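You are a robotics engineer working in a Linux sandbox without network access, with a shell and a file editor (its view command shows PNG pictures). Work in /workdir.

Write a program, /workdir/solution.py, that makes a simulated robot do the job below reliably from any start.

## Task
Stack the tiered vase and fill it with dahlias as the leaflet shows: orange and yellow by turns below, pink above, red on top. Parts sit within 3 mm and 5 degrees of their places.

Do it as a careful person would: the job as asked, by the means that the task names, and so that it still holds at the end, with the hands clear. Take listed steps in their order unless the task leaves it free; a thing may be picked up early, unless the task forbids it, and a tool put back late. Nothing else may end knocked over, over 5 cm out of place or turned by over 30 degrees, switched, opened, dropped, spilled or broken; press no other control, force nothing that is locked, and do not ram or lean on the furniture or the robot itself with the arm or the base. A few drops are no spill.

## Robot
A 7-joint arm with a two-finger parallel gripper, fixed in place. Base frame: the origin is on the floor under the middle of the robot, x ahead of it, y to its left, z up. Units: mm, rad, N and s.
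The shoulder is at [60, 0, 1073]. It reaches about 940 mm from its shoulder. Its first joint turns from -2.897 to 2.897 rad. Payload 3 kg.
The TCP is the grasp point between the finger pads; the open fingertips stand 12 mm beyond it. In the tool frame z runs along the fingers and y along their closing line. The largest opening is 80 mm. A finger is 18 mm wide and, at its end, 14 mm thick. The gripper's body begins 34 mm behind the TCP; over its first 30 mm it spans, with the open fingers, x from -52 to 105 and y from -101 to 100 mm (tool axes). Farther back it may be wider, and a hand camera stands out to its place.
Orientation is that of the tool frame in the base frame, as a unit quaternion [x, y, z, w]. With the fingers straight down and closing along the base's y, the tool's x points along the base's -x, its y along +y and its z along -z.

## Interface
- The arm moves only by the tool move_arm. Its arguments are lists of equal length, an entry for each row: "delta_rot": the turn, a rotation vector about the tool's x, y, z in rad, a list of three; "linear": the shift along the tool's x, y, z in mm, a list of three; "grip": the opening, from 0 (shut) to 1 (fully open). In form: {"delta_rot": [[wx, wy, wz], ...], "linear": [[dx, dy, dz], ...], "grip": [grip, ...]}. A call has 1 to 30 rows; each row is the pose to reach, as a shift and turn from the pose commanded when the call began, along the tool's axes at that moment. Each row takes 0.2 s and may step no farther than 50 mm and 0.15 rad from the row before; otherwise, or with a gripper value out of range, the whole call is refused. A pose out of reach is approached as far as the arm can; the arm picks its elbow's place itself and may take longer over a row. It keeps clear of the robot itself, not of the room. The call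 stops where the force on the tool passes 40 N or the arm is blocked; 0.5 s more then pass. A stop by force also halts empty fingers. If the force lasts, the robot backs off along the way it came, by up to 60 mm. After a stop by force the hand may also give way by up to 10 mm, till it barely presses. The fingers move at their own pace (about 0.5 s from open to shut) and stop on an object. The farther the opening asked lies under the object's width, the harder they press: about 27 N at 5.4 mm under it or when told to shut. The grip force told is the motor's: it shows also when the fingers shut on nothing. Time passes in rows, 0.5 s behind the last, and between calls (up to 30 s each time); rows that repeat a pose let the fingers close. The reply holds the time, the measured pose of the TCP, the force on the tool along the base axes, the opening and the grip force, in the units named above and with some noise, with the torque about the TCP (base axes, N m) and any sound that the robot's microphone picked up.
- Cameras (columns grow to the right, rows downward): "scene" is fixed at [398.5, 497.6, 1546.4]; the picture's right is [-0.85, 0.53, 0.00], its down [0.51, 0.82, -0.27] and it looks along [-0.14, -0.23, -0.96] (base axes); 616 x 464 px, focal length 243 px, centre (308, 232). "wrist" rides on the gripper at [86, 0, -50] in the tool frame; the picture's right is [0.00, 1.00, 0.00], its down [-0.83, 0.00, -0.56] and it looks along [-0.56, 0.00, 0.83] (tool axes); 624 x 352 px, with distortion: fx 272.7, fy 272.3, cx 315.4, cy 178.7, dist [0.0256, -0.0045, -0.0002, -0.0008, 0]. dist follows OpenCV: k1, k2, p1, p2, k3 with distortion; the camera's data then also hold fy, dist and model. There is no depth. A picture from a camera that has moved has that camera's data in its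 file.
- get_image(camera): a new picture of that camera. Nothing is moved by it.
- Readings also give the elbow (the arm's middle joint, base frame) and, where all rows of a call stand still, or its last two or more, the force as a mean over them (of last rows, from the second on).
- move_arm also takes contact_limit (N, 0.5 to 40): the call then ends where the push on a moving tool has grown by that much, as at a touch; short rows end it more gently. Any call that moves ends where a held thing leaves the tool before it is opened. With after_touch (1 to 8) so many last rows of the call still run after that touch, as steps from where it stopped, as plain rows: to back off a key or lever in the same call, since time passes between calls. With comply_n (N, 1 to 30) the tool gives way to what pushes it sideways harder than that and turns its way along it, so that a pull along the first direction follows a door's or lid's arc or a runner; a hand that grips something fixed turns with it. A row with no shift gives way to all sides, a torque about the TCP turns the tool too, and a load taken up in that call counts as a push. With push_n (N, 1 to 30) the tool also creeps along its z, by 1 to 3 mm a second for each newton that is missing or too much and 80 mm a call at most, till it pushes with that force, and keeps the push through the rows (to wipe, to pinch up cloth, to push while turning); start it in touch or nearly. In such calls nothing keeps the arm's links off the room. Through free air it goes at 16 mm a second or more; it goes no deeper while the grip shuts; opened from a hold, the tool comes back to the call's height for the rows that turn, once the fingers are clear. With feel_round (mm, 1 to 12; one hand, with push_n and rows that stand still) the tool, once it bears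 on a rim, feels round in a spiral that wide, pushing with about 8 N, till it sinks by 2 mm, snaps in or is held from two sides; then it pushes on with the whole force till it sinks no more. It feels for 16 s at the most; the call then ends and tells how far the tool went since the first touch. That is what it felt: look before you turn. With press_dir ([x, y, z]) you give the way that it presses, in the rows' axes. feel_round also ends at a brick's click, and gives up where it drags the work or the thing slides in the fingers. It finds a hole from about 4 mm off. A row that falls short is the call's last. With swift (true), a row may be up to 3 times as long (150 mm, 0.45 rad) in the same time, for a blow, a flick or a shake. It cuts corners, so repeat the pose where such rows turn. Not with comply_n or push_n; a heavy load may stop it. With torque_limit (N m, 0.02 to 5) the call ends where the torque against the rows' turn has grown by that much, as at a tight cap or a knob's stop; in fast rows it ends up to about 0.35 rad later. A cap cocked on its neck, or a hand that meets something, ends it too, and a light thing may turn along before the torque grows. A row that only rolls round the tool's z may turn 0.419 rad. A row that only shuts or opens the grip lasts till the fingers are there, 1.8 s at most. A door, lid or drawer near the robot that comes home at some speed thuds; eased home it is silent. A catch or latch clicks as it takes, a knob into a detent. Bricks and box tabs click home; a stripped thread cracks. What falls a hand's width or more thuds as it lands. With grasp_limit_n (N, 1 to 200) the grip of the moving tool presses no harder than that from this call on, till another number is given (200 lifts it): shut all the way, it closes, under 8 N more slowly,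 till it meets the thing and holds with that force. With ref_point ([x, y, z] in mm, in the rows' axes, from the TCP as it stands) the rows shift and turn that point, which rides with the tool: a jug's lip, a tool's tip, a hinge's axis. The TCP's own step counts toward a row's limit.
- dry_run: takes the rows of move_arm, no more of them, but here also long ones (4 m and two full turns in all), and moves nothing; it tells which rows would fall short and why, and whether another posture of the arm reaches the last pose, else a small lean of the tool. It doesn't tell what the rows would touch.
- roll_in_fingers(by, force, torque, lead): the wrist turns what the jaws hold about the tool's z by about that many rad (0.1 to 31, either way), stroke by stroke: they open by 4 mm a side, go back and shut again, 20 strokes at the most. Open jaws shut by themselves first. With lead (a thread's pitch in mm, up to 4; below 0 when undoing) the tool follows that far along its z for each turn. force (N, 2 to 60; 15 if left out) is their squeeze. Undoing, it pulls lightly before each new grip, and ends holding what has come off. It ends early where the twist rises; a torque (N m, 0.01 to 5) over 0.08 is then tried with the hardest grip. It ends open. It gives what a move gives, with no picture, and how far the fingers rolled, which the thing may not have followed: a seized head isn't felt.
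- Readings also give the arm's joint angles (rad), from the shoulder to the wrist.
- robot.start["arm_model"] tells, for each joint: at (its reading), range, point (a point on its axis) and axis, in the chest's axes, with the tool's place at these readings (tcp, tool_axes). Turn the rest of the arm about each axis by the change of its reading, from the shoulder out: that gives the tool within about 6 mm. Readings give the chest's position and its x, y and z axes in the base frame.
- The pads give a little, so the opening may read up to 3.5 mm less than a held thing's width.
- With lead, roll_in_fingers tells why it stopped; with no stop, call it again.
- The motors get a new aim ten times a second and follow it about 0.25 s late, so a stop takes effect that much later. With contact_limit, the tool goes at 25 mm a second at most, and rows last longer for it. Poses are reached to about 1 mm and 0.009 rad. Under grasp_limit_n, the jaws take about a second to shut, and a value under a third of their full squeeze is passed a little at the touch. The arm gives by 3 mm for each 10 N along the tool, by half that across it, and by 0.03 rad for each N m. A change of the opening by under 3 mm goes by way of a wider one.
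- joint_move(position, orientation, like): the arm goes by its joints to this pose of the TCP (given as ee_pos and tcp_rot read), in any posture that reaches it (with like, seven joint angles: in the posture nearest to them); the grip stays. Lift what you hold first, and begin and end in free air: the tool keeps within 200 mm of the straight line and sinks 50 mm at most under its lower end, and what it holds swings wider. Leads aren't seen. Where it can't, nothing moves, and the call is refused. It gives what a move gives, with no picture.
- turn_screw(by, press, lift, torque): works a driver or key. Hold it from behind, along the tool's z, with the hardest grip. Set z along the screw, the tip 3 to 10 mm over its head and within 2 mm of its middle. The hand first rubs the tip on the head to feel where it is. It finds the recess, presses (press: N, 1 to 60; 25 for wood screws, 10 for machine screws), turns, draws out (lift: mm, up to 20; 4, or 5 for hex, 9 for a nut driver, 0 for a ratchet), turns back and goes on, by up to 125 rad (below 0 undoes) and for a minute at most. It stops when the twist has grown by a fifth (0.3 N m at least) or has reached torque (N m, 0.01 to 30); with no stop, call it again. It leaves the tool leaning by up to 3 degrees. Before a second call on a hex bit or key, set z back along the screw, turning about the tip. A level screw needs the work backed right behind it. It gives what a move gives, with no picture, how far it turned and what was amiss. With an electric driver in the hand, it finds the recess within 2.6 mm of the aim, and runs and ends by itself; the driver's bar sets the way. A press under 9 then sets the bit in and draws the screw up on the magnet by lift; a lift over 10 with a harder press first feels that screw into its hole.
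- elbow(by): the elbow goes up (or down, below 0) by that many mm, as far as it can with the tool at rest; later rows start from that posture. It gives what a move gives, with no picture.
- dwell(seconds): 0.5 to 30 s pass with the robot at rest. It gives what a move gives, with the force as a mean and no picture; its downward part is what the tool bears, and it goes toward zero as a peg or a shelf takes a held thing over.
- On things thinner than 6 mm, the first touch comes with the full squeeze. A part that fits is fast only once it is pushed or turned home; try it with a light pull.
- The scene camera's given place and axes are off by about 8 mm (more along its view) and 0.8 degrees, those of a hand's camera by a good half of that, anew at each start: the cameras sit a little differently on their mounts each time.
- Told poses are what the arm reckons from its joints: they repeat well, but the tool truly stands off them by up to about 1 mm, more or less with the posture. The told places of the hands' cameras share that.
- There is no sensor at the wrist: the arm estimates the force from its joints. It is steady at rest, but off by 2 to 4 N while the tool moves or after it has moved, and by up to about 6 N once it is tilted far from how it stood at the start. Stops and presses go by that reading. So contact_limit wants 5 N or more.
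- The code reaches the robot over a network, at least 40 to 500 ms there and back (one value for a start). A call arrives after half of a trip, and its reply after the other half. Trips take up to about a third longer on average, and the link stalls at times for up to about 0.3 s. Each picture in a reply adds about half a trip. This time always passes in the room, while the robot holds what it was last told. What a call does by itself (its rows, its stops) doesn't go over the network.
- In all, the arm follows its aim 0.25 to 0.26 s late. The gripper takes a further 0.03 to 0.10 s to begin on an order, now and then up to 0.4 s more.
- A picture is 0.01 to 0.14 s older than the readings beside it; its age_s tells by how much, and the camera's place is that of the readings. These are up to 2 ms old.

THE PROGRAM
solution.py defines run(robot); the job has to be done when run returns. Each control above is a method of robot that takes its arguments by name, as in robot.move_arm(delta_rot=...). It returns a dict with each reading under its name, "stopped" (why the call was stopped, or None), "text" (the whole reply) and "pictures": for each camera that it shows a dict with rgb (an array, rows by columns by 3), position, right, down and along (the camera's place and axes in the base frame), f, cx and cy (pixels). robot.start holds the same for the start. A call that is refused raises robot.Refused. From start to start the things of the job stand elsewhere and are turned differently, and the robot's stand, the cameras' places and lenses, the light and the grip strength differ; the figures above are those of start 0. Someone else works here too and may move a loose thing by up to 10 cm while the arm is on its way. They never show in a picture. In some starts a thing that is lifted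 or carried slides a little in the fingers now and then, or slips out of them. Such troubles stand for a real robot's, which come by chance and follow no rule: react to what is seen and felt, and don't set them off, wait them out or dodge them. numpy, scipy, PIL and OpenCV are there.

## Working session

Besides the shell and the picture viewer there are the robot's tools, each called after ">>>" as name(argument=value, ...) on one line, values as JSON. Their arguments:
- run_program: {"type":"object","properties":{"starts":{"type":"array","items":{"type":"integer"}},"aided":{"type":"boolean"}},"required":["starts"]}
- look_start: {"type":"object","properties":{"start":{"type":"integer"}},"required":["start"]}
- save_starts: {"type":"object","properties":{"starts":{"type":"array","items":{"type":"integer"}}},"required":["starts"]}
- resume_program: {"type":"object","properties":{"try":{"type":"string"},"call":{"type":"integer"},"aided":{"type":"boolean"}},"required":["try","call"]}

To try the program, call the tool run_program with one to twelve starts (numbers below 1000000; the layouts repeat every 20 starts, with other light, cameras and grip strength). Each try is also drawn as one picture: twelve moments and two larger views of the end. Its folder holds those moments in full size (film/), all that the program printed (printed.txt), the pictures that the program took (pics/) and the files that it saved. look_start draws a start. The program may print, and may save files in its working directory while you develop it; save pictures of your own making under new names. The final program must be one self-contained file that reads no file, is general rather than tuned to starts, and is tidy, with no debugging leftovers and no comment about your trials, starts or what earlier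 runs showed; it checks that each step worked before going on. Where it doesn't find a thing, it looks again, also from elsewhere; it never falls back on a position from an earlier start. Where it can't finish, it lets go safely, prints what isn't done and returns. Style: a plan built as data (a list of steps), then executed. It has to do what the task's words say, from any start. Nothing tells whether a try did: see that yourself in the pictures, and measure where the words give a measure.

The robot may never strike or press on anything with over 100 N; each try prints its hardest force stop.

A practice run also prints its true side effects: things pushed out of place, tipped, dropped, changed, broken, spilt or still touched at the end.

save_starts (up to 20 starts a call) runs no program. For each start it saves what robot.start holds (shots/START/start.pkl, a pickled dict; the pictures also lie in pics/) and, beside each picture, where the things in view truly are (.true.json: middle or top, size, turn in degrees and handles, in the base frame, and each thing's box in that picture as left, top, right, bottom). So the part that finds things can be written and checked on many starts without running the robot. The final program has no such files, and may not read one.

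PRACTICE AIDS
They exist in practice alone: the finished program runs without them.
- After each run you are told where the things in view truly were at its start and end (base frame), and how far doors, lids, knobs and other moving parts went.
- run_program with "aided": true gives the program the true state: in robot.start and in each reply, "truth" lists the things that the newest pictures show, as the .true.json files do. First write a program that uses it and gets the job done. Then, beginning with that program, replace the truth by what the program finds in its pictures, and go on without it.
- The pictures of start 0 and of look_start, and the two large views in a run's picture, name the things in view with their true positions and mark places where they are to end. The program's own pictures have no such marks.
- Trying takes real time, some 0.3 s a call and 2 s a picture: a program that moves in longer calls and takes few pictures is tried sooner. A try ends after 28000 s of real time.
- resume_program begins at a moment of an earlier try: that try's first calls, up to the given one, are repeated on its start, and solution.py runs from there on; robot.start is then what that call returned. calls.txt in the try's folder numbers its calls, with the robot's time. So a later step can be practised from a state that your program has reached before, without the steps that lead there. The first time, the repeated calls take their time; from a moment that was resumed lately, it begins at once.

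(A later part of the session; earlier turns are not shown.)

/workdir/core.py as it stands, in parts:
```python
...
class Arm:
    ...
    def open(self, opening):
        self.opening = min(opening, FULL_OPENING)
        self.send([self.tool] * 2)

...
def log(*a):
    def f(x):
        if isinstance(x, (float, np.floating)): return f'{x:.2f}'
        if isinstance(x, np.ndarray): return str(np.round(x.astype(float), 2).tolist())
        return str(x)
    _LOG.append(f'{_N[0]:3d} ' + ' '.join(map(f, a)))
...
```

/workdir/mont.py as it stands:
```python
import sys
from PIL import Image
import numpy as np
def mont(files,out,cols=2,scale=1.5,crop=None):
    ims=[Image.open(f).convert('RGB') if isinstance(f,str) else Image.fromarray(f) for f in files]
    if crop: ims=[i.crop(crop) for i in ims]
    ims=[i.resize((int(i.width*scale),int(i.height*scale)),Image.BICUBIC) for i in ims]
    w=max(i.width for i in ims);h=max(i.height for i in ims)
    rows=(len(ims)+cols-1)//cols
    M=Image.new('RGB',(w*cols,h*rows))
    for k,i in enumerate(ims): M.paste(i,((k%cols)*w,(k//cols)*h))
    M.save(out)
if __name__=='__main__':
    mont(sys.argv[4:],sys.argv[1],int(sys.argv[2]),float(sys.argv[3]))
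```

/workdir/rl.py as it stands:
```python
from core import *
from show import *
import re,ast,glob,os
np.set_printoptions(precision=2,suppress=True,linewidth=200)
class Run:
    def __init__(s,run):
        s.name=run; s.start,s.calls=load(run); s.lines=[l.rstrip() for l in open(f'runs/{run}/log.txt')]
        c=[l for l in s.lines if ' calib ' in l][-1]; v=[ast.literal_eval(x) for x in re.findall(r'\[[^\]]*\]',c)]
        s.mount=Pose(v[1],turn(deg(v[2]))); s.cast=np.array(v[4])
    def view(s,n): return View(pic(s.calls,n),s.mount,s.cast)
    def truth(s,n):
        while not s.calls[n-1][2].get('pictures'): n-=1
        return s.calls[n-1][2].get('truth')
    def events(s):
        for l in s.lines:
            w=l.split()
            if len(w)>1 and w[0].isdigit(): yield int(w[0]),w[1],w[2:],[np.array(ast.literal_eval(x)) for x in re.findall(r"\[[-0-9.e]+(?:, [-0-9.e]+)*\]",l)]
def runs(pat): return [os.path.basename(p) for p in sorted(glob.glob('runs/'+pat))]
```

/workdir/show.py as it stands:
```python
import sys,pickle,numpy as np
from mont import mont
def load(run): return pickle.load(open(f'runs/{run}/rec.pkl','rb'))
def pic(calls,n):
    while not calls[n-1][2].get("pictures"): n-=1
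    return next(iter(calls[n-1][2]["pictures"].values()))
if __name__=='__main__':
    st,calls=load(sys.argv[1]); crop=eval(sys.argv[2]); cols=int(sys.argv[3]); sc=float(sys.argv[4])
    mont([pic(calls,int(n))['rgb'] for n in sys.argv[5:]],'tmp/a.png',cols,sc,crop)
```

>>> run_program(starts=[0,1,2,4,5,16], aided=true)

```text
start 0: the program ran to its end; ended at 107 s after 58 calls; force stops 0; side effects: none; picture: runs/014_start0/film.png
truly, at the start (base frame, mm): tiered vase middle [283.0, 561.0, 793.0], turned -9.0 degrees; spouted tier middle [58.0, 517.0, 811.0], turned 5.0 degrees; top tier middle [462.0, 465.0, 798.0], turned 5.0 degrees; orange dahlia middle [531.0, 534.0, 829.0], turned 5.0 degrees; yellow dahlia middle [-139.0, 470.0, 829.0], turned 5.0 degrees; orange dahlia middle [-82.0, 566.0, 829.0], turned 5.0 degrees; yellow dahlia middle [606.0, 454.0, 829.0], turned 5.0 degrees; orange dahlia middle [672.0, 460.0, 829.0], turned 5.0 degrees; yellow dahlia middle [-148.0, 560.0, 829.0], turned 5.0 degrees; pink dahlia middle [-16.0, 572.0, 829.0], turned 5.0 degrees; pink dahlia middle [-72.0, 480.0, 829.0], turned 5.0 degrees; pink dahlia middle [662.0, 546.0, 829.0], turned 5.0 degrees; pink dahlia middle [539.0, 444.0, 829.0], turned 5.0 degrees; red dahlia middle [598.0, 544.0, 829.0], turned 5.0 degrees
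truly, at the end (base frame, mm): tiered vase middle [283.0, 561.0, 793.0], turned -9.0 degrees; top tier middle [369.0, 494.0, 780.0], turned 160.0 degrees; orange dahlia middle [531.0, 534.0, 829.0], turned 5.0 degrees; yellow dahlia middle [-139.0, 470.0, 829.0], turned 5.0 degrees; orange dahlia middle [-82.0, 566.0, 829.0], turned 5.0 degrees; yellow dahlia middle [606.0, 454.0, 829.0], turned 5.0 degrees; orange dahlia middle [672.0, 460.0, 829.0], turned 5.0 degrees; yellow dahlia middle [-148.0, 560.0, 829.0], turned 5.0 degrees; pink dahlia middle [-16.0, 572.0, 829.0], turned 5.0 degrees; pink dahlia middle [-72.0, 480.0, 829.0], turned 5.0 degrees; pink dahlia middle [662.0, 546.0, 829.0], turned 5.0 degrees; pink dahlia middle [539.0, 444.0, 829.0], turned 5.0 degrees; red dahlia middle [598.0, 544.0, 829.0], turned 5.0 degrees; short dahlia rack middle [560.0, 494.0, 781.0], turned 5.0 degrees; leaflet middle [277.0, 780.0, 893.0], turned -1.0 degrees

start 1: the program ran to its end; ended at 94 s after 58 calls; force stops 0; side effects: none; picture: runs/014_start1/film.png
truly, at the start (base frame, mm): tiered vase middle [582.0, 155.0, 793.0], turned -49.0 degrees; spouted tier middle [360.0, 307.0, 811.0], turned -55.0 degrees; top tier middle [678.0, 1.0, 798.0], turned -46.0 degrees; orange dahlia middle [775.0, -8.0, 829.0], turned -46.0 degrees; yellow dahlia middle [221.0, 454.0, 829.0], turned -55.0 degrees; orange dahlia middle [333.0, 453.0, 829.0], turned -55.0 degrees; yellow dahlia middle [760.0, -118.0, 829.0], turned -46.0 degrees; orange dahlia middle [807.0, -165.0, 829.0], turned -46.0 degrees; yellow dahlia middle [294.0, 507.0, 829.0], turned -55.0 degrees; pink dahlia middle [371.0, 399.0, 829.0], turned -55.0 degrees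; pink dahlia middle [263.0, 401.0, 829.0], turned -55.0 degrees; pink dahlia middle [867.0, -103.0, 829.0], turned -46.0 degrees; pink dahlia middle [710.0, -71.0, 829.0], turned -46.0 degrees; red dahlia middle [825.0, -54.0, 829.0], turned -46.0 degrees; leaflet middle [739.0, 356.0, 893.0], turned -43.0 degrees; long dahlia rack middle [327.0, 388.0, 781.0], turned -55.0 degrees
truly, at the end (base frame, mm): tiered vase middle [510.0, 142.0, 793.0], turned -49.0 degrees; spouted tier middle [434.0, 257.0, 802.0], turned -54.0 degrees; top tier middle [653.0, 43.0, 789.0], turned -46.0 degrees; orange dahlia middle [775.0, -8.0, 829.0], turned -46.0 degrees; yellow dahlia middle [221.0, 454.0, 829.0], turned -55.0 degrees; orange dahlia middle [333.0, 453.0, 829.0], turned -55.0 degrees; yellow dahlia middle [760.0, -118.0, 829.0], turned -46.0 degrees; orange dahlia middle [807.0, -164.0, 829.0], turned -46.0 degrees; yellow dahlia middle [294.0, 507.0, 829.0], turned -55.0 degrees; pink dahlia middle [371.0, 399.0, 829.0], turned -55.0 degrees; pink dahlia middle [263.0, 401.0, 829.0], turned -55.0 degrees; pink dahlia middle [867.0, -103.0, 829.0], turned -46.0 degrees; pink dahlia middle [710.0, -71.0, 829.0], turned -46.0 degrees; red dahlia middle [825.0, -54.0, 829.0], turned -46.0 degrees; short dahlia rack middle [762.0, -56.0, 781.0], turned -46.0 degrees; leaflet middle [739.0, 356.0, 893.0], turned -43.0 degrees

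start 2: the program ran to its end; ended at 86 s after 58 calls; force stops 0; side effects: none; picture: runs/014_start2/film.png
truly, at the start (base frame, mm): tiered vase middle [303.0, 583.0, 793.0], turned -1.0 degrees; spouted tier middle [102.0, 512.0, 811.0], turned -5.0 degrees; top tier middle [476.0, 473.0, 798.0], turned -3.0 degrees; orange dahlia middle [552.0, 532.0, 829.0], turned -3.0 degrees; yellow dahlia middle [-101.0, 502.0, 829.0], turned -5.0 degrees; orange dahlia middle [-27.0, 586.0, 829.0], turned -5.0 degrees; yellow dahlia middle [617.0, 442.0, 829.0], turned -3.0 degrees; orange dahlia middle [683.0, 440.0, 829.0], turned -3.0 degrees; yellow dahlia middle [-93.0, 592.0, 829.0], turned -5.0 degrees; pink dahlia middle [39.0, 580.0, 829.0], turned -5.0 degrees; pink dahlia middle [-33.0, 500.0, 829.0], turned -5.0 degrees; pink dahlia middle [684.0, 526.0, 829.0], turned -3.0 degrees; pink dahlia middle [548.0, 442.0, 829.0], turned -3.0 degrees; red dahlia middle [621.0, 533.0, 829.0], turned -3.0 degrees
truly, at the end (base frame, mm): tiered vase middle [303.0, 583.0, 793.0], turned -1.0 degrees; spouted tier middle [183.0, 434.0, 802.0], turned -118.0 degrees; top tier middle [413.0, 512.0, 789.0], turned -3.0 degrees; orange dahlia middle [552.0, 532.0, 829.0], turned -3.0 degrees; yellow dahlia middle [-101.0, 502.0, 829.0], turned -5.0 degrees; orange dahlia middle [-27.0, 586.0, 829.0], turned -5.0 degrees; yellow dahlia middle [617.0, 442.0, 829.0], turned -3.0 degrees; orange dahlia middle [683.0, 440.0, 829.0], turned -3.0 degrees; yellow dahlia middle [-93.0, 592.0, 829.0], turned -5.0 degrees; pink dahlia middle [39.0, 580.0, 829.0], turned -5.0 degrees; pink dahlia middle [-33.0, 500.0, 829.0], turned -5.0 degrees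; pink dahlia middle [684.0, 526.0, 829.0], turned -3.0 degrees; pink dahlia middle [548.0, 442.0, 829.0], turned -3.0 degrees; short dahlia rack middle [576.0, 488.0, 781.0], turned -3.0 degrees; leaflet middle [277.0, 805.0, 893.0], turned -1.0 degrees; long dahlia rack middle [19.0, 540.0, 781.0], turned -5.0 degrees

start 4: the program ran to its end; ended at 92 s after 58 calls; force stops 0; side effects: none; picture: runs/014_start4/film.png
truly, at the start (base frame, mm): tiered vase middle [267.0, 536.0, 793.0], turned 15.0 degrees; spouted tier middle [71.0, 506.0, 811.0], turned 10.0 degrees; top tier middle [458.0, 467.0, 798.0], turned 1.0 degrees; orange dahlia middle [530.0, 531.0, 829.0], turned 1.0 degrees; yellow dahlia middle [-122.0, 443.0, 829.0], turned 10.0 degrees; orange dahlia middle [-73.0, 544.0, 829.0], turned 10.0 degrees; yellow dahlia middle [601.0, 446.0, 829.0], turned 1.0 degrees; orange dahlia middle [667.0, 449.0, 829.0], turned 1.0 degrees; yellow dahlia middle [-138.0, 532.0, 829.0], turned 10.0 degrees; pink dahlia middle [-8.0, 555.0, 829.0], turned 10.0 degrees; pink dahlia middle [-56.0, 459.0, 829.0], turned 10.0 degrees; pink dahlia middle [663.0, 535.0, 829.0], turned 1.0 degrees; pink dahlia middle [533.0, 441.0, 829.0], turned 1.0 degrees; red dahlia middle [599.0, 537.0, 829.0], turned 1.0 degrees; long dahlia rack middle [-17.0, 511.0, 781.0], turned 10.0 degrees; spray bottle middle [-310.0, 730.0, 895.0], turned -70.0 degrees
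truly, at the end (base frame, mm): tiered vase middle [267.0, 536.0, 793.0], turned 15.0 degrees; spouted tier middle [148.0, 516.0, 802.0], turned 9.0 degrees; top tier middle [403.0, 494.0, 780.0], turned 75.0 degrees; orange dahlia middle [530.0, 531.0, 829.0], turned 1.0 degrees; orange dahlia middle [-73.0, 544.0, 829.0], turned 10.0 degrees; yellow dahlia middle [601.0, 446.0, 829.0], turned 1.0 degrees; orange dahlia middle [667.0, 449.0, 829.0], turned 1.0 degrees; pink dahlia middle [-8.0, 555.0, 829.0], turned 10.0 degrees; pink dahlia middle [-56.0, 459.0, 829.0], turned 10.0 degrees; pink dahlia middle [663.0, 535.0, 829.0], turned 1.0 degrees; pink dahlia middle [533.0, 441.0, 829.0], turned 1.0 degrees; red dahlia middle [599.0, 537.0, 829.0], turned 1.0 degrees; leaflet middle [270.0, 789.0, 893.0], turned -2.0 degrees; short dahlia rack middle [557.0, 490.0, 781.0], turned 1.0 degrees; long dahlia rack middle [-17.0, 511.0, 781.0], turned 10.0 degrees

start 5: the program ran to its end; ended at 92 s after 58 calls; force stops 0; side effects: none; picture: runs/014_start5/film.png
truly, at the start (base frame, mm): tiered vase middle [286.0, 541.0, 793.0], turned -25.0 degrees; spouted tier middle [59.0, 502.0, 811.0], turned -2.0 degrees; top tier middle [466.0, 475.0, 798.0], turned -3.0 degrees; orange dahlia middle [543.0, 534.0, 829.0], turned -3.0 degrees; yellow dahlia middle [-143.0, 481.0, 829.0], turned -2.0 degrees; orange dahlia middle [-74.0, 569.0, 829.0], turned -2.0 degrees; yellow dahlia middle [608.0, 445.0, 829.0], turned -3.0 degrees; orange dahlia middle [673.0, 442.0, 829.0], turned -3.0 degrees; yellow dahlia middle [-140.0, 571.0, 829.0], turned -2.0 degrees; pink dahlia middle [-7.0, 567.0, 829.0], turned -2.0 degrees; pink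 dahlia middle [-75.0, 482.0, 829.0], turned -2.0 degrees; pink dahlia middle [675.0, 528.0, 829.0], turned -3.0 degrees; pink dahlia middle [539.0, 444.0, 829.0], turned -3.0 degrees; red dahlia middle [612.0, 535.0, 829.0], turned -3.0 degrees
truly, at the end (base frame, mm): tiered vase middle [286.0, 541.0, 793.0], turned -25.0 degrees; spouted tier middle [150.0, 517.0, 802.0], turned -2.0 degrees; top tier middle [412.0, 491.0, 780.0], turned 66.0 degrees; orange dahlia middle [543.0, 534.0, 829.0], turned -3.0 degrees; yellow dahlia middle [-143.0, 481.0, 829.0], turned -2.0 degrees; orange dahlia middle [-74.0, 569.0, 829.0], turned -2.0 degrees; yellow dahlia middle [607.0, 445.0, 829.0], turned -3.0 degrees; orange dahlia middle [673.0, 442.0, 829.0], turned -3.0 degrees; yellow dahlia middle [-140.0, 571.0, 829.0], turned -2.0 degrees; pink dahlia middle [-7.0, 567.0, 829.0], turned -2.0 degrees; pink dahlia middle [-75.0, 482.0, 829.0], turned -2.0 degrees; pink dahlia middle [675.0, 528.0, 829.0], turned -3.0 degrees; pink dahlia middle [539.0, 444.0, 829.0], turned -3.0 degrees; red dahlia middle [611.0, 535.0, 829.0], turned -3.0 degrees; leaflet middle [276.0, 801.0, 893.0], turned 2.0 degrees; short dahlia rack middle [567.0, 491.0, 781.0], turned -3.0 degrees

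start 16: the program ran to its end; ended at 94 s after 58 calls; force stops 0; side effects: vase neck broken; picture: runs/014_start16/film.png
truly, at the start (base frame, mm): tiered vase middle [544.0, -273.0, 793.0], turned -68.0 degrees; spouted tier middle [513.0, -37.0, 811.0], turned -89.0 degrees; top tier middle [485.0, -455.0, 798.0], turned -94.0 degrees; orange dahlia middle [541.0, -533.0, 829.0], turned -94.0 degrees; yellow dahlia middle [482.0, 163.0, 829.0], turned -89.0 degrees; orange dahlia middle [573.0, 98.0, 829.0], turned -89.0 degrees; yellow dahlia middle [450.0, -595.0, 829.0], turned -94.0 degrees; orange dahlia middle [446.0, -661.0, 829.0], turned -94.0 degrees; yellow dahlia middle [572.0, 164.0, 829.0], turned -89.0 degrees; pink dahlia middle [574.0, 32.0, 829.0], turned -89.0 degrees; pink dahlia middle [486.0, 95.0, 829.0], turned -89.0 degrees; pink dahlia middle [532.0, -665.0, 829.0], turned -94.0 degrees; pink dahlia middle [452.0, -527.0, 829.0], turned -94.0 degrees; red dahlia middle [541.0, -601.0, 829.0], turned -94.0 degrees
truly, at the end (base frame, mm): tiered vase middle [544.0, -273.0, 793.0], turned -68.0 degrees; spouted tier middle [527.0, -143.0, 802.0], turned -89.0 degrees; top tier middle [-10972.0, -11761.0, -59984.0], turned 165.0 degrees; orange dahlia middle [541.0, -533.0, 829.0], turned -94.0 degrees; yellow dahlia middle [482.0, 163.0, 829.0], turned -89.0 degrees; orange dahlia middle [573.0, 98.0, 829.0], turned -89.0 degrees; yellow dahlia middle [450.0, -595.0, 829.0], turned -94.0 degrees; orange dahlia middle [446.0, -661.0, 829.0], turned -94.0 degrees; yellow dahlia middle [572.0, 164.0, 829.0], turned -89.0 degrees; pink dahlia middle [574.0, 32.0, 829.0], turned -89.0 degrees; pink dahlia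 middle [487.0, 95.0, 829.0], turned -89.0 degrees; pink dahlia middle [532.0, -665.0, 829.0], turned -94.0 degrees; pink dahlia middle [452.0, -527.0, 829.0], turned -94.0 degrees; red dahlia middle [541.0, -601.0, 829.0], turned -94.0 degrees; leaflet middle [792.0, -263.0, 893.0], turned -92.0 degrees; short dahlia rack middle [498.0, -556.0, 781.0], turned -94.0 degrees
```

```bash
cd /workdir
python - <<'E'
from rl import *
from mont import mont
st,calls=load('014_start1')
last=None
for i,(n,k,r) in enumerate(calls):
    v=[t['centre'] for t in r.get('truth') or [] if t['name']=='tiered vase']
    if n=='dry_run': print(r['text'],{a:b for a,b in r.items() if a not in('text','truth','pictures')})
    elif i>14: print(i+1,n[:4],r.get('clock'),r.get('ee_pos'),v,r.get('wrist_force'),[l for l in r['text'].splitlines() if 'heard' in l], end=' | ' if i%2 else '\n')
ims=[]
for run in runs('014*'):
    st,calls=load(run); ims.append(pic(calls,54)['rgb'])
    print(run,[(t['name'],t['centre'],t['tilt']) for t in calls[53][2]['truth'] if t['name'].endswith('tier')],[l.strip() for l in open(f'runs/{run}/log.txt') if 'SOUND' in l or 'drop' in l])
mont(ims,'tmp/a.png',2,1,None)
E
```

```text
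every row is in reach {'stopped': None, 'every row is in reach': ''}
would fall short: row 2 (row 2: the arm is stretched; short by 583.0 mm and 0.0 rad; no clear posture reaches the last pose from here) {'stopped': None, 'would fall short': 'row 2 (row 2: the arm is stretched; short by 583.0 mm and 0.0 rad; no clear posture reaches the last pose from here)'}
every row is in reach {'stopped': None, 'every row is in reach': ''}
19 move 29.3 [360.2, 307.8, 914.0] [[582.0, 155.0, 793.0]] [0.5, 0.0, 0.7] []
20 get_ None None [[582.0, 155.0, 793.0]] None [] | 21 move 30.8 [361.0, 307.2, 914.2] [[582.0, 155.0, 793.0]] [0.9, 0.0, 0.2] []
22 move 33.3 [360.1, 308.2, 875.3] [[582.0, 155.0, 793.0]] [-0.4, 0.1, -0.3] [] | 23 get_ None None [[582.0, 155.0, 793.0]] None []
24 move 36.0 [360.5, 308.0, 843.0] [[582.0, 155.0, 793.0]] [0.4, -0.6, 0.2] [] | 25 move 38.0 [360.5, 308.0, 843.1] [[582.0, 155.0, 793.0]] [0.2, -0.8, 0.0] []
26 move 39.9 [360.5, 307.5, 887.7] [[582.0, 155.0, 793.0]] [-0.2, 0.1, -3.0] [] | 27 get_ None None [[582.0, 155.0, 793.0]] None []
28 move 41.3 [360.7, 307.8, 914.7] [[582.0, 155.0, 793.0]] [-0.4, 0.9, -2.1] [] | 29 move 43.3 [459.9, 239.5, 914.3] [[582.0, 155.0, 793.0]] [0.7, 0.2, -0.2] []
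30 move 44.8 [459.6, 240.5, 1030.0] [[582.0, 155.0, 793.0]] [1.0, 0.1, -1.7] [] | 31 dwel 48.5 [459.6, 240.5, 1029.8] [[582.0, 155.0, 793.0]] [0.8, 0.1, -1.5] []
32 get_ None None [[582.0, 155.0, 793.0]] None [] | 33 move 52.4 [458.7, 239.0, 1051.5] [[582.0, 155.0, 793.0]] [0.9, -0.1, -1.1] []
34 get_ None None [[582.0, 155.0, 793.0]] None [] | 35 move 55.0 [456.3, 218.2, 982.0] [[582.0, 155.0, 793.0]] [1.3, 0.3, -0.6] []
36 get_ None None [[582.0, 155.0, 793.0]] None [] | 37 move 58.5 [437.7, 238.5, 982.0] [[582.0, 155.0, 793.0]] [1.0, -1.0, 0.1] []
38 get_ None None [[582.0, 155.0, 793.0]] None [] | 39 move 62.0 [678.5, 1.2, 915.3] [[582.0, 155.0, 793.0]] [0.6, -0.2, -0.1] []
40 get_ None None [[582.0, 155.0, 793.0]] None [] | 41 move 63.4 [679.6, 1.8, 914.1] [[582.0, 155.0, 793.0]] [0.5, 0.1, -0.3] []
42 move 67.0 [678.4, 2.5, 849.5] [[582.0, 155.0, 793.0]] [0.8, -0.6, 0.0] [] | 43 get_ None None [[582.0, 155.0, 793.0]] None []
44 move 70.4 [678.7, 2.1, 796.5] [[582.0, 155.0, 793.0]] [-0.2, -0.3, -0.6] [] | 45 move 72.7 [678.5, 2.2, 797.0] [[582.0, 155.0, 793.0]] [-0.2, -0.2, 0.0] []
46 move 74.7 [678.2, 1.7, 841.7] [[582.0, 155.0, 793.0]] [-0.1, 0.1, -1.3] [] | 47 get_ None None [[582.0, 155.0, 793.0]] None []
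48 move 76.1 [678.8, 2.5, 869.0] [[582.0, 155.0, 793.0]] [0.0, 0.2, -0.9] [] | 49 move 78.0 [642.8, 60.2, 868.3] [[527.0, 145.0, 793.0]] [0.7, 0.4, -0.1] []
50 move 80.0 [642.9, 60.8, 1030.0] [[510.0, 142.0, 793.0]] [0.5, -0.4, -1.0] [] | 51 dwel 83.7 [643.0, 60.8, 1029.9] [[510.0, 142.0, 793.0]] [0.9, -0.4, -1.1] []
52 get_ None None [[510.0, 142.0, 793.0]] None [] | 53 move 87.3 [641.4, 59.7, 1051.3] [[510.0, 142.0, 793.0]] [1.3, -0.9, -1.8] []
54 get_ None None [[510.0, 142.0, 793.0]] None [] | 55 move 90.0 [639.7, 37.5, 982.4] [[510.0, 142.0, 793.0]] [0.3, 0.5, -1.3] []
56 get_ None None [[510.0, 142.0, 793.0]] None [] | 57 move 93.5 [620.5, 58.9, 981.9] [[510.0, 142.0, 793.0]] [1.1, 0.1, -0.7] []
58 get_ None None [[510.0, 142.0, 793.0]] None [] | 014_start0 [('spouted tier', [142.0, 436.0, 794.0], 78), ('top tier', [369.0, 494.0, 780.0], 112)] ['31 drop spouted tier 0.42', '51 drop top tier 0.36']
014_start1 [('spouted tier', [434.0, 257.0, 802.0], 0), ('top tier', [653.0, 43.0, 789.0], 0)] ['31 drop spouted tier 0.45', '51 drop top tier 0.38']
014_start16 [('spouted tier', [527.0, -143.0, 802.0], 0), ('top tier', [-10972.0, -11761.0, -59984.0], 56)] ['31 drop spouted tier 0.60', '50 SOUND heard: crash', '51 drop top tier 0.98']
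014_start2 [('spouted tier', [183.0, 434.0, 802.0], 180), ('top tier', [413.0, 512.0, 789.0], 0)] ['31 drop spouted tier 0.93', '51 drop top tier 0.49']
014_start4 [('spouted tier', [148.0, 516.0, 802.0], 0), ('top tier', [403.0, 494.0, 780.0], 90)] ['31 drop spouted tier 0.60', '51 drop top tier 0.79']
014_start5 [('spouted tier', [150.0, 517.0, 802.0], 0), ('top tier', [412.0, 491.0, 780.0], 90)] ['31 drop spouted tier 0.57', '51 drop top tier 0.69']
```

View /workdir/tmp/a.png

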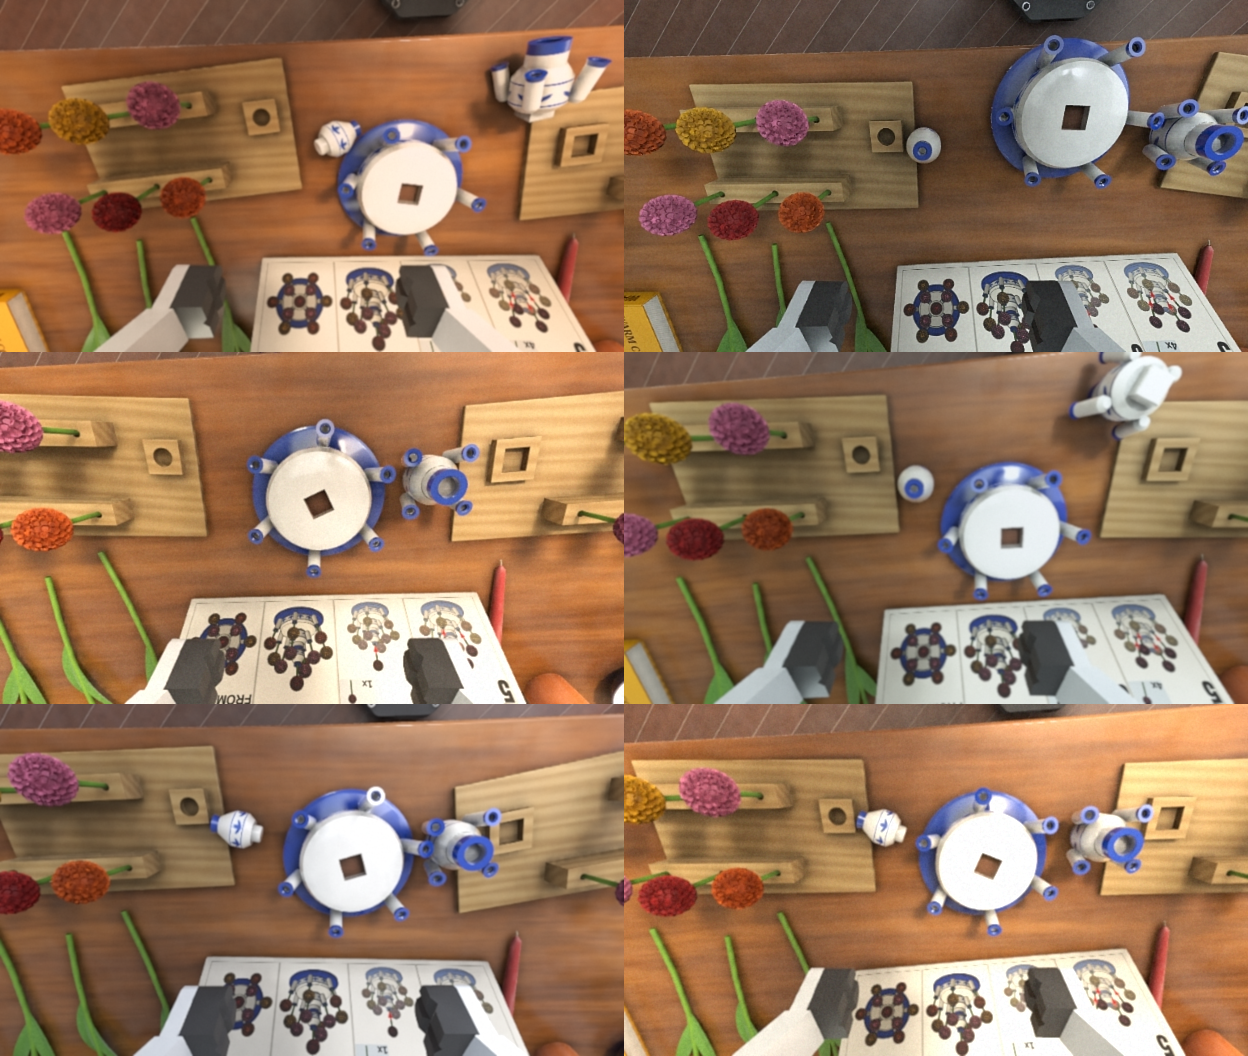

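```bash
cd /workdir && wc -l src/*.py && cat src/a_geo.py src/b_see.py
```

```text
   91 src/a_geo.py
  238 src/b_see.py
  184 src/c_parts.py
  142 src/d_arm.py
  374 src/e_job.py
   33 src/z_dev.py
 1062 total
"""Stack the tiered vase and fill it with dahlias.

Every part is found by fitting its outline to pictures of the wrist camera, measured again in
the fingers, and steered into its hole by one picture that shows both the part and the hole.
Units are mm and rad.
"""
import copy
from collections import namedtuple

import cv2
import numpy as np
from scipy.ndimage import map_coordinates
from scipy.spatial.transform import Rotation

# ----------------------------------------------------------------------------- geometry

X, Y, Z = np.eye(3)
deg = np.radians
norm = np.linalg.norm


def unit(v):
    return v / norm(v, axis=-1, keepdims=True)


def turn(rotvec):
    return Rotation.from_rotvec(rotvec).as_matrix()


def rotvec_of(R):
    return Rotation.from_matrix(R).as_rotvec()


def heading(angle):
    """Level unit vector(s) of an azimuth."""
    return np.stack([np.cos(angle), np.sin(angle), np.zeros_like(angle)], -1)


def azimuth(v):
    return float(np.arctan2(v[1], v[0]))


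def wrap(angle, period=2 * np.pi):
    return (angle + period / 2) % period - period / 2


def angle_between(a, b):
    return float(np.arctan2(norm(np.cross(a, b)), a @ b))


def swing(a, b):
    """The shortest turn that takes direction a to direction b."""
    normal = np.cross(a, b)
    return turn(normal / max(norm(normal), 1e-12) * angle_between(a, b))


def circle(radius, count, z=0.0):
    return radius * heading(np.arange(count) * 2 * np.pi / count) + z * Z


class Pose:
    """A place p and axes R. Called on points, it takes them from its own frame to the outer one."""

    def __init__(self, p=(0, 0, 0), R=np.eye(3)):
        self.p, self.R = np.array(p, float), np.array(R, float)

    def __call__(self, points):
        return np.asarray(points, float) @ self.R.T + self.p

    def __matmul__(self, other):
        return Pose(self(other.p), self.R @ other.R)

    def inv(self):
        return Pose(-self.p @ self.R, self.R.T)

    def shifted(self, by):
        return Pose(self.p + by, self.R)

    @property
    def axis(self):
        return self.R[:, 2]


def upright(p, yaw=0.0):
    return Pose(p, turn(yaw * Z))


def fingers_down(facing, pitch=0.0):
    """Tool axes with the camera looking toward the azimuth `facing`; pitch tips the fingers that way."""
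    return turn(facing * Z) @ turn(-pitch * Y) @ np.diag([-1.0, 1.0, -1.0])


# ----------------------------------------------------------------------------- pictures

CAMERA_ON_TOOL = Pose((86.2, 0.0, -50.65), turn(-0.5972 * Y) @ turn(np.pi / 2 * Z))

# Colours as (log red/green, log green/blue) under white light.
PETALS = {'orange': (0.76, 0.53), 'yellow': (0.36, 1.03), 'pink': (0.60, -0.23), 'red': (0.92, 0.01)}
WOODS = ((0.30, 0.33), (0.18, 0.35), (0.0, 0.0), (0.25, 0.10))


class View:
    """A picture with its camera, corrected by the known mount error and colour cast."""

    def __init__(self, picture, mount=Pose(), cast=(0.0, 0.0)):
        axes = np.array([picture['right'], picture['down'], picture['along']], float).T
        self.told = Pose(picture['position'], Rotation.from_matrix(axes).as_matrix())
        self.tool = self.told @ CAMERA_ON_TOOL.inv()
        self.camera = self.told @ mount
        self.focal = np.array([picture['f'], picture.get('fy', picture['f'])], float)
        self.centre = np.array([picture['cx'], picture['cy']], float)
        self.dist = np.array(picture.get('dist', np.zeros(5)), float)
        balance = np.exp([-cast[0], 0.0, cast[1]])
        self.rgb = cv2.GaussianBlur((picture['rgb'] * balance).astype(np.float32), (0, 0), 0.6)
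        levels = np.log(cv2.GaussianBlur(self.rgb, (0, 0), 0.6) + 8)
        self.chroma = levels[..., :2] - levels[..., 1:]
        self.channels = {}

    def channel(self, name):
        """A map that is high on what it names: a ramp for outlines, or a 0..1 share for areas."""
        if name not in self.channels:
            red, green, blue = np.moveaxis(self.rgb, -1, 0)
            u, v = np.moveaxis(self.chroma, -1, 0)
            if name in PETALS:
                image = self.petal_share(name)
            else:
                image = {
                    'blue edge': lambda: (blue - red) / 60,
                    'white edge': lambda: blue / 60,
                    'blue': lambda: np.clip((0.05 - u - v) / 0.35, 0, 1) * (u < 0.1),
                    'white': lambda: np.clip(1.5 - np.hypot(u - 0.03, v - 0.04) / 0.2, 0, 1),
                    'green': lambda: np.clip((green - 0.62 * red - 0.38 * blue) / (0.3 * green + 3) - 0.1, 0, 1),
                    'grain': lambda: np.log((red + 8) / cv2.GaussianBlur(red + 8, (0, 0), 2)),
                }[name]()
            self.channels[name] = image.astype(np.float32)
        return self.channels[name]

    def from_tool(self):
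        """The same view with the tool frame in place of the base frame."""
        view = copy.copy(self)
        view.tool, view.told, view.camera = Pose(), CAMERA_ON_TOOL, self.tool.inv() @ self.camera
        return view

    def petal_share(self, colour):
        """Where the colour is nearer to these petals' than to any other; deeper shades count as theirs."""
        def distance(shade, deepest=1.0):
            depth = np.clip(self.chroma @ shade / max(np.dot(shade, shade), 1e-6), 1.0, deepest)
            return norm(self.chroma - depth[..., None] * shade, axis=-1)

        own = distance(PETALS[colour], 2.0)
        others = [distance(shade, 2.0) for name, shade in PETALS.items() if name != colour]
        nearest = np.min(others + [distance(shade) for shade in WOODS], axis=0)
        share = np.clip(0.5 + (nearest - own) / 0.4, 0, 1) * np.clip((0.65 - own) / 0.2, 0, 1)
        return cv2.morphologyEx(share.astype(np.float32), cv2.MORPH_CLOSE, np.ones((3, 3), np.uint8))

    def shade(self, points):
        """The median colour at points."""
        pixels = self.project(points)
        columns, rows = np.rint(pixels[self.inside(pixels)]).astype(int).T
        return np.median(self.chroma[rows, columns], axis=0) if len(rows) else np.zeros(2)

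    def scale(self, point):
        """Pixels per mm at a point."""
        return self.focal[0] / norm(point - self.camera.p)

    def project(self, points):
        q = (points - self.camera.p) @ self.camera.R
        depth = np.maximum(q[..., 2], 1.0)
        x, y = np.clip(q[..., 0] / depth, -2, 2), np.clip(q[..., 1] / depth, -2, 2)
        k1, k2, p1, p2, _ = self.dist
        r2 = x * x + y * y
        gain = 1 + k1 * r2 + k2 * r2 * r2
        return np.stack([x * gain + 2 * p1 * x * y + p2 * (r2 + 2 * x * x),
                         y * gain + 2 * p2 * x * y + p1 * (r2 + 2 * y * y)], -1) * self.focal + self.centre

    def inside(self, pixels, margin=3):
        rows, columns = self.rgb.shape[:2]
        return ((pixels >= margin) & (pixels <= (columns - 1 - margin, rows - 1 - margin))).all(-1)

    def at(self, name, pixels, mode='constant'):
        return map_coordinates(self.channel(name), [pixels[..., 1], pixels[..., 0]], order=1, mode=mode)

    def sample(self, name, points):
        return self.at(name, self.project(points))


# ----------------------------------------------------------------------------- outlines

# Points on an outline, the way along it, the way out of it, the channel that falls there, and
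# how far (in pixels) a point's finding is trusted.
Edge = namedtuple('Edge', 'points along outward channel noise')
Fit = namedtuple('Fit', 'pose quality')


def ring_edge(seat, radius, eye, channel, count=24, depth=0.0, taper=0.0, noise=0.6):
    """Outline of a ring with its top face at the pose `seat`; with depth, of a short cone."""
    outward = circle(1.0, count) @ seat.R.T
    top = seat.p + radius * outward
    side_shows = ((depth * outward - taper * seat.axis) * (eye - top)).sum(-1) > 0
    points = top - side_shows[:, None] * (depth * seat.axis + taper * outward)
    return Edge(points, np.cross(seat.axis, outward), outward, channel, noise)


def rod_edge(start, end, radius, eye, channel, count=6, noise=0.8):
    along = unit(end - start)
    outward = np.repeat([[1.0], [-1.0]], count, 0) * unit(np.cross(along, eye - start))
    points = np.tile(np.linspace(start, end, count), (2, 1)) + radius * outward
    return Edge(points, np.tile(along, (2 * count, 1)), outward, channel, noise)


def ball_edge(centre, radius, eye, channel, count, noise):
    distance = norm(eye - centre)
    toward = (eye - centre) / distance
    seat = Pose(centre + toward * radius ** 2 / distance, swing(Z, toward))
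    return ring_edge(seat, radius * np.sqrt(max(1 - (radius / distance) ** 2, 0.01)), eye, channel,
                     count, noise=noise)


def part_of(edge, keep):
    return edge._replace(points=edge.points[keep], along=edge.along[keep], outward=edge.outward[keep])


def hidden(points, eye, balls):
    """Which points lie behind one of the balls (rows of x, y, z, radius)."""
    if not len(balls):
        return np.zeros(len(points), bool)
    rays, centres = points - eye, balls[:, :3] - eye
    length = norm(rays, axis=-1, keepdims=True)
    along = rays @ centres.T / length
    miss = (centres ** 2).sum(-1) - along ** 2
    return ((miss < balls[:, 3] ** 2) & (along < length - 0.5 * balls[:, 3])).any(-1)


def trace(view, edges, pose, reach, balls):
    """Looks across the outline for the picture's edges.

    Returns, for the points that should show: their places, their normals in the picture, how far
    along these the edge was found, whether it was found, and the noise.
    """
    steps = np.arange(-reach - 1, reach + 1.01, 0.5)
    parts = []
    for edge in edges:
        points = pose(edge.points)
        pixels = view.project(points)
        tangent = view.project(points + 0.1 * edge.along @ pose.R.T) - pixels
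        normal = unit(tangent[:, ::-1] * (1, -1) + 1e-9)
        outward = view.project(points + 0.1 * edge.outward @ pose.R.T) - pixels
        normal *= np.where((outward * normal).sum(-1, keepdims=True) < 0, -1, 1)
        profile = view.at(edge.channel, pixels[:, None] + normal[:, None] * steps[:, None], 'nearest')
        fall = profile[:, :-2] - profile[:, 2:]
        peak = np.clip((fall * (1 - 0.3 * (steps[1:-1] / reach) ** 2)).argmax(-1), 1, len(steps) - 4)
        before, best, after = (fall[np.arange(len(peak)), peak + k] for k in (-1, 0, 1))
        fine = 0.5 * (before - after) / np.minimum(before - 2 * best + after, -1e-6)
        found = (best > 0.07) & (np.abs(fine) < 1.5)
        offset = steps[1:-1][peak] + 0.5 * np.clip(fine, -1, 1)
        shows = view.inside(pixels) & ~hidden(points, view.camera.p, balls)
        parts.append([a[shows] for a in (points, normal, offset, found, np.full(len(peak), edge.noise))])
    return [np.concatenate(column) for column in zip(*parts)]


def fit(views, outline, guess, spread, reaches=(6, 4, 3, 2, 2), axes=np.eye(3), balls=(), start=None,
        mount_spread=None):
    """Moves a pose until outline(eye) lies on the edges in the views.

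    spread: how far the pose may be off the guess, as three shifts and three turns along `axes`.
    With mount_spread the camera's place on the tool is fitted too, and set in the views.
    The quality is the share of the outline that lies on an edge.
    """
    prior = 1 / np.r_[spread, mount_spread if mount_spread is not None else np.full(6, 1e-6)] ** 2
    pose, quality = start or guess, 0.0
    mount = views[0].told.inv() @ views[0].camera
    for reach in reaches:
        rows, offsets, noises, expected = [], [], [], 0
        for view in views:
            edges = outline(pose.inv()(view.camera.p))
            points, normal, offset, found, noise = trace(view, edges, pose, reach, balls)
            q = view.camera.inv()(points)
            slope = normal * view.focal / q[:, 2:]
            slope = np.c_[slope, -(slope * q[:, :2]).sum(-1) / q[:, 2]]
            pull = slope @ view.camera.R.T
            rows.append(np.c_[pull @ axes, np.cross(points - pose.p, pull) @ axes,
                              -slope, -np.cross(q, slope)][found])
            offsets.append(offset[found])
            noises.append(noise[found])
            expected += len(found)
        J, offset, noise = map(np.concatenate, (rows, offsets, noises))
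        state = np.r_[(pose.p - guess.p) @ axes, rotvec_of(pose.R @ guess.R.T) @ axes,
                      mount.p, rotvec_of(mount.R)]
        if mount_spread is None:
            state[6:] = 0
        step = np.zeros(12)
        for scale in (reach, reach / 2, reach / 4, reach / 5):
            miss = (offset - J @ step) / np.maximum(scale, 0.7 * noise)
            weight = 1 / noise ** 2 / (1 + miss ** 2) ** 1.5
            step = np.linalg.solve(J.T @ (J * weight[:, None]) + np.diag(prior),
                                   J.T @ (weight * offset) - prior * state)
        pose = Pose(pose.p + axes @ step[:3], turn(axes @ step[3:6]) @ pose.R)
        quality = (np.abs(offset - J @ step) < 0.7 + 0.5 * noise).sum() / max(expected, 20)
        if mount_spread is not None:
            mount = mount @ Pose(step[6:9], turn(step[9:]))
            for view in views:
                view.camera = view.told @ mount
    return Fit(pose, float(quality))


def search(view, probes, centre, span, yaws=(0.0,), cell=3.0, count=3):
    """The best upright poses, at the height of `centre` and within `span` of it, for a pattern.

    probes: (points on the thing, channel, weight). Returns (score, pose) pairs, best first.
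    """
    half = int(span / cell)
    margin = int(max(np.abs(points[:, :2]).max() for points, _, _ in probes) * 1.42 / cell) + 2
    ticks = np.arange(-half - margin, half + margin + 1) * cell
    plane = centre + ticks[:, None, None] * X + ticks[None, :, None] * Y
    scores = np.zeros((len(yaws), 2 * half + 1, 2 * half + 1), np.float32)
    for points, channel, weight in probes:
        layer = view.sample(channel, plane + points[0, 2] * Z) * (weight / len(points))
        for score, yaw in zip(scores, yaws):
            for i, j in np.rint((points @ turn(yaw * Z).T)[:, :2] / cell).astype(int) + margin:
                score += layer[i:i + 2 * half + 1, j:j + 2 * half + 1]
    best, which = scores.max(0), scores.argmax(0)
    peaks = []
    for _ in range(count):
        i, j = np.unravel_index(best.argmax(), best.shape)
        place = centre + cell * ((i - half) * X + (j - half) * Y)
        peaks.append((float(best[i, j]), upright(place, yaws[which[i, j]])))
        cv2.circle(best, (int(j), int(i)), int(28 / cell), -9.0, -1)
    return peaks
```

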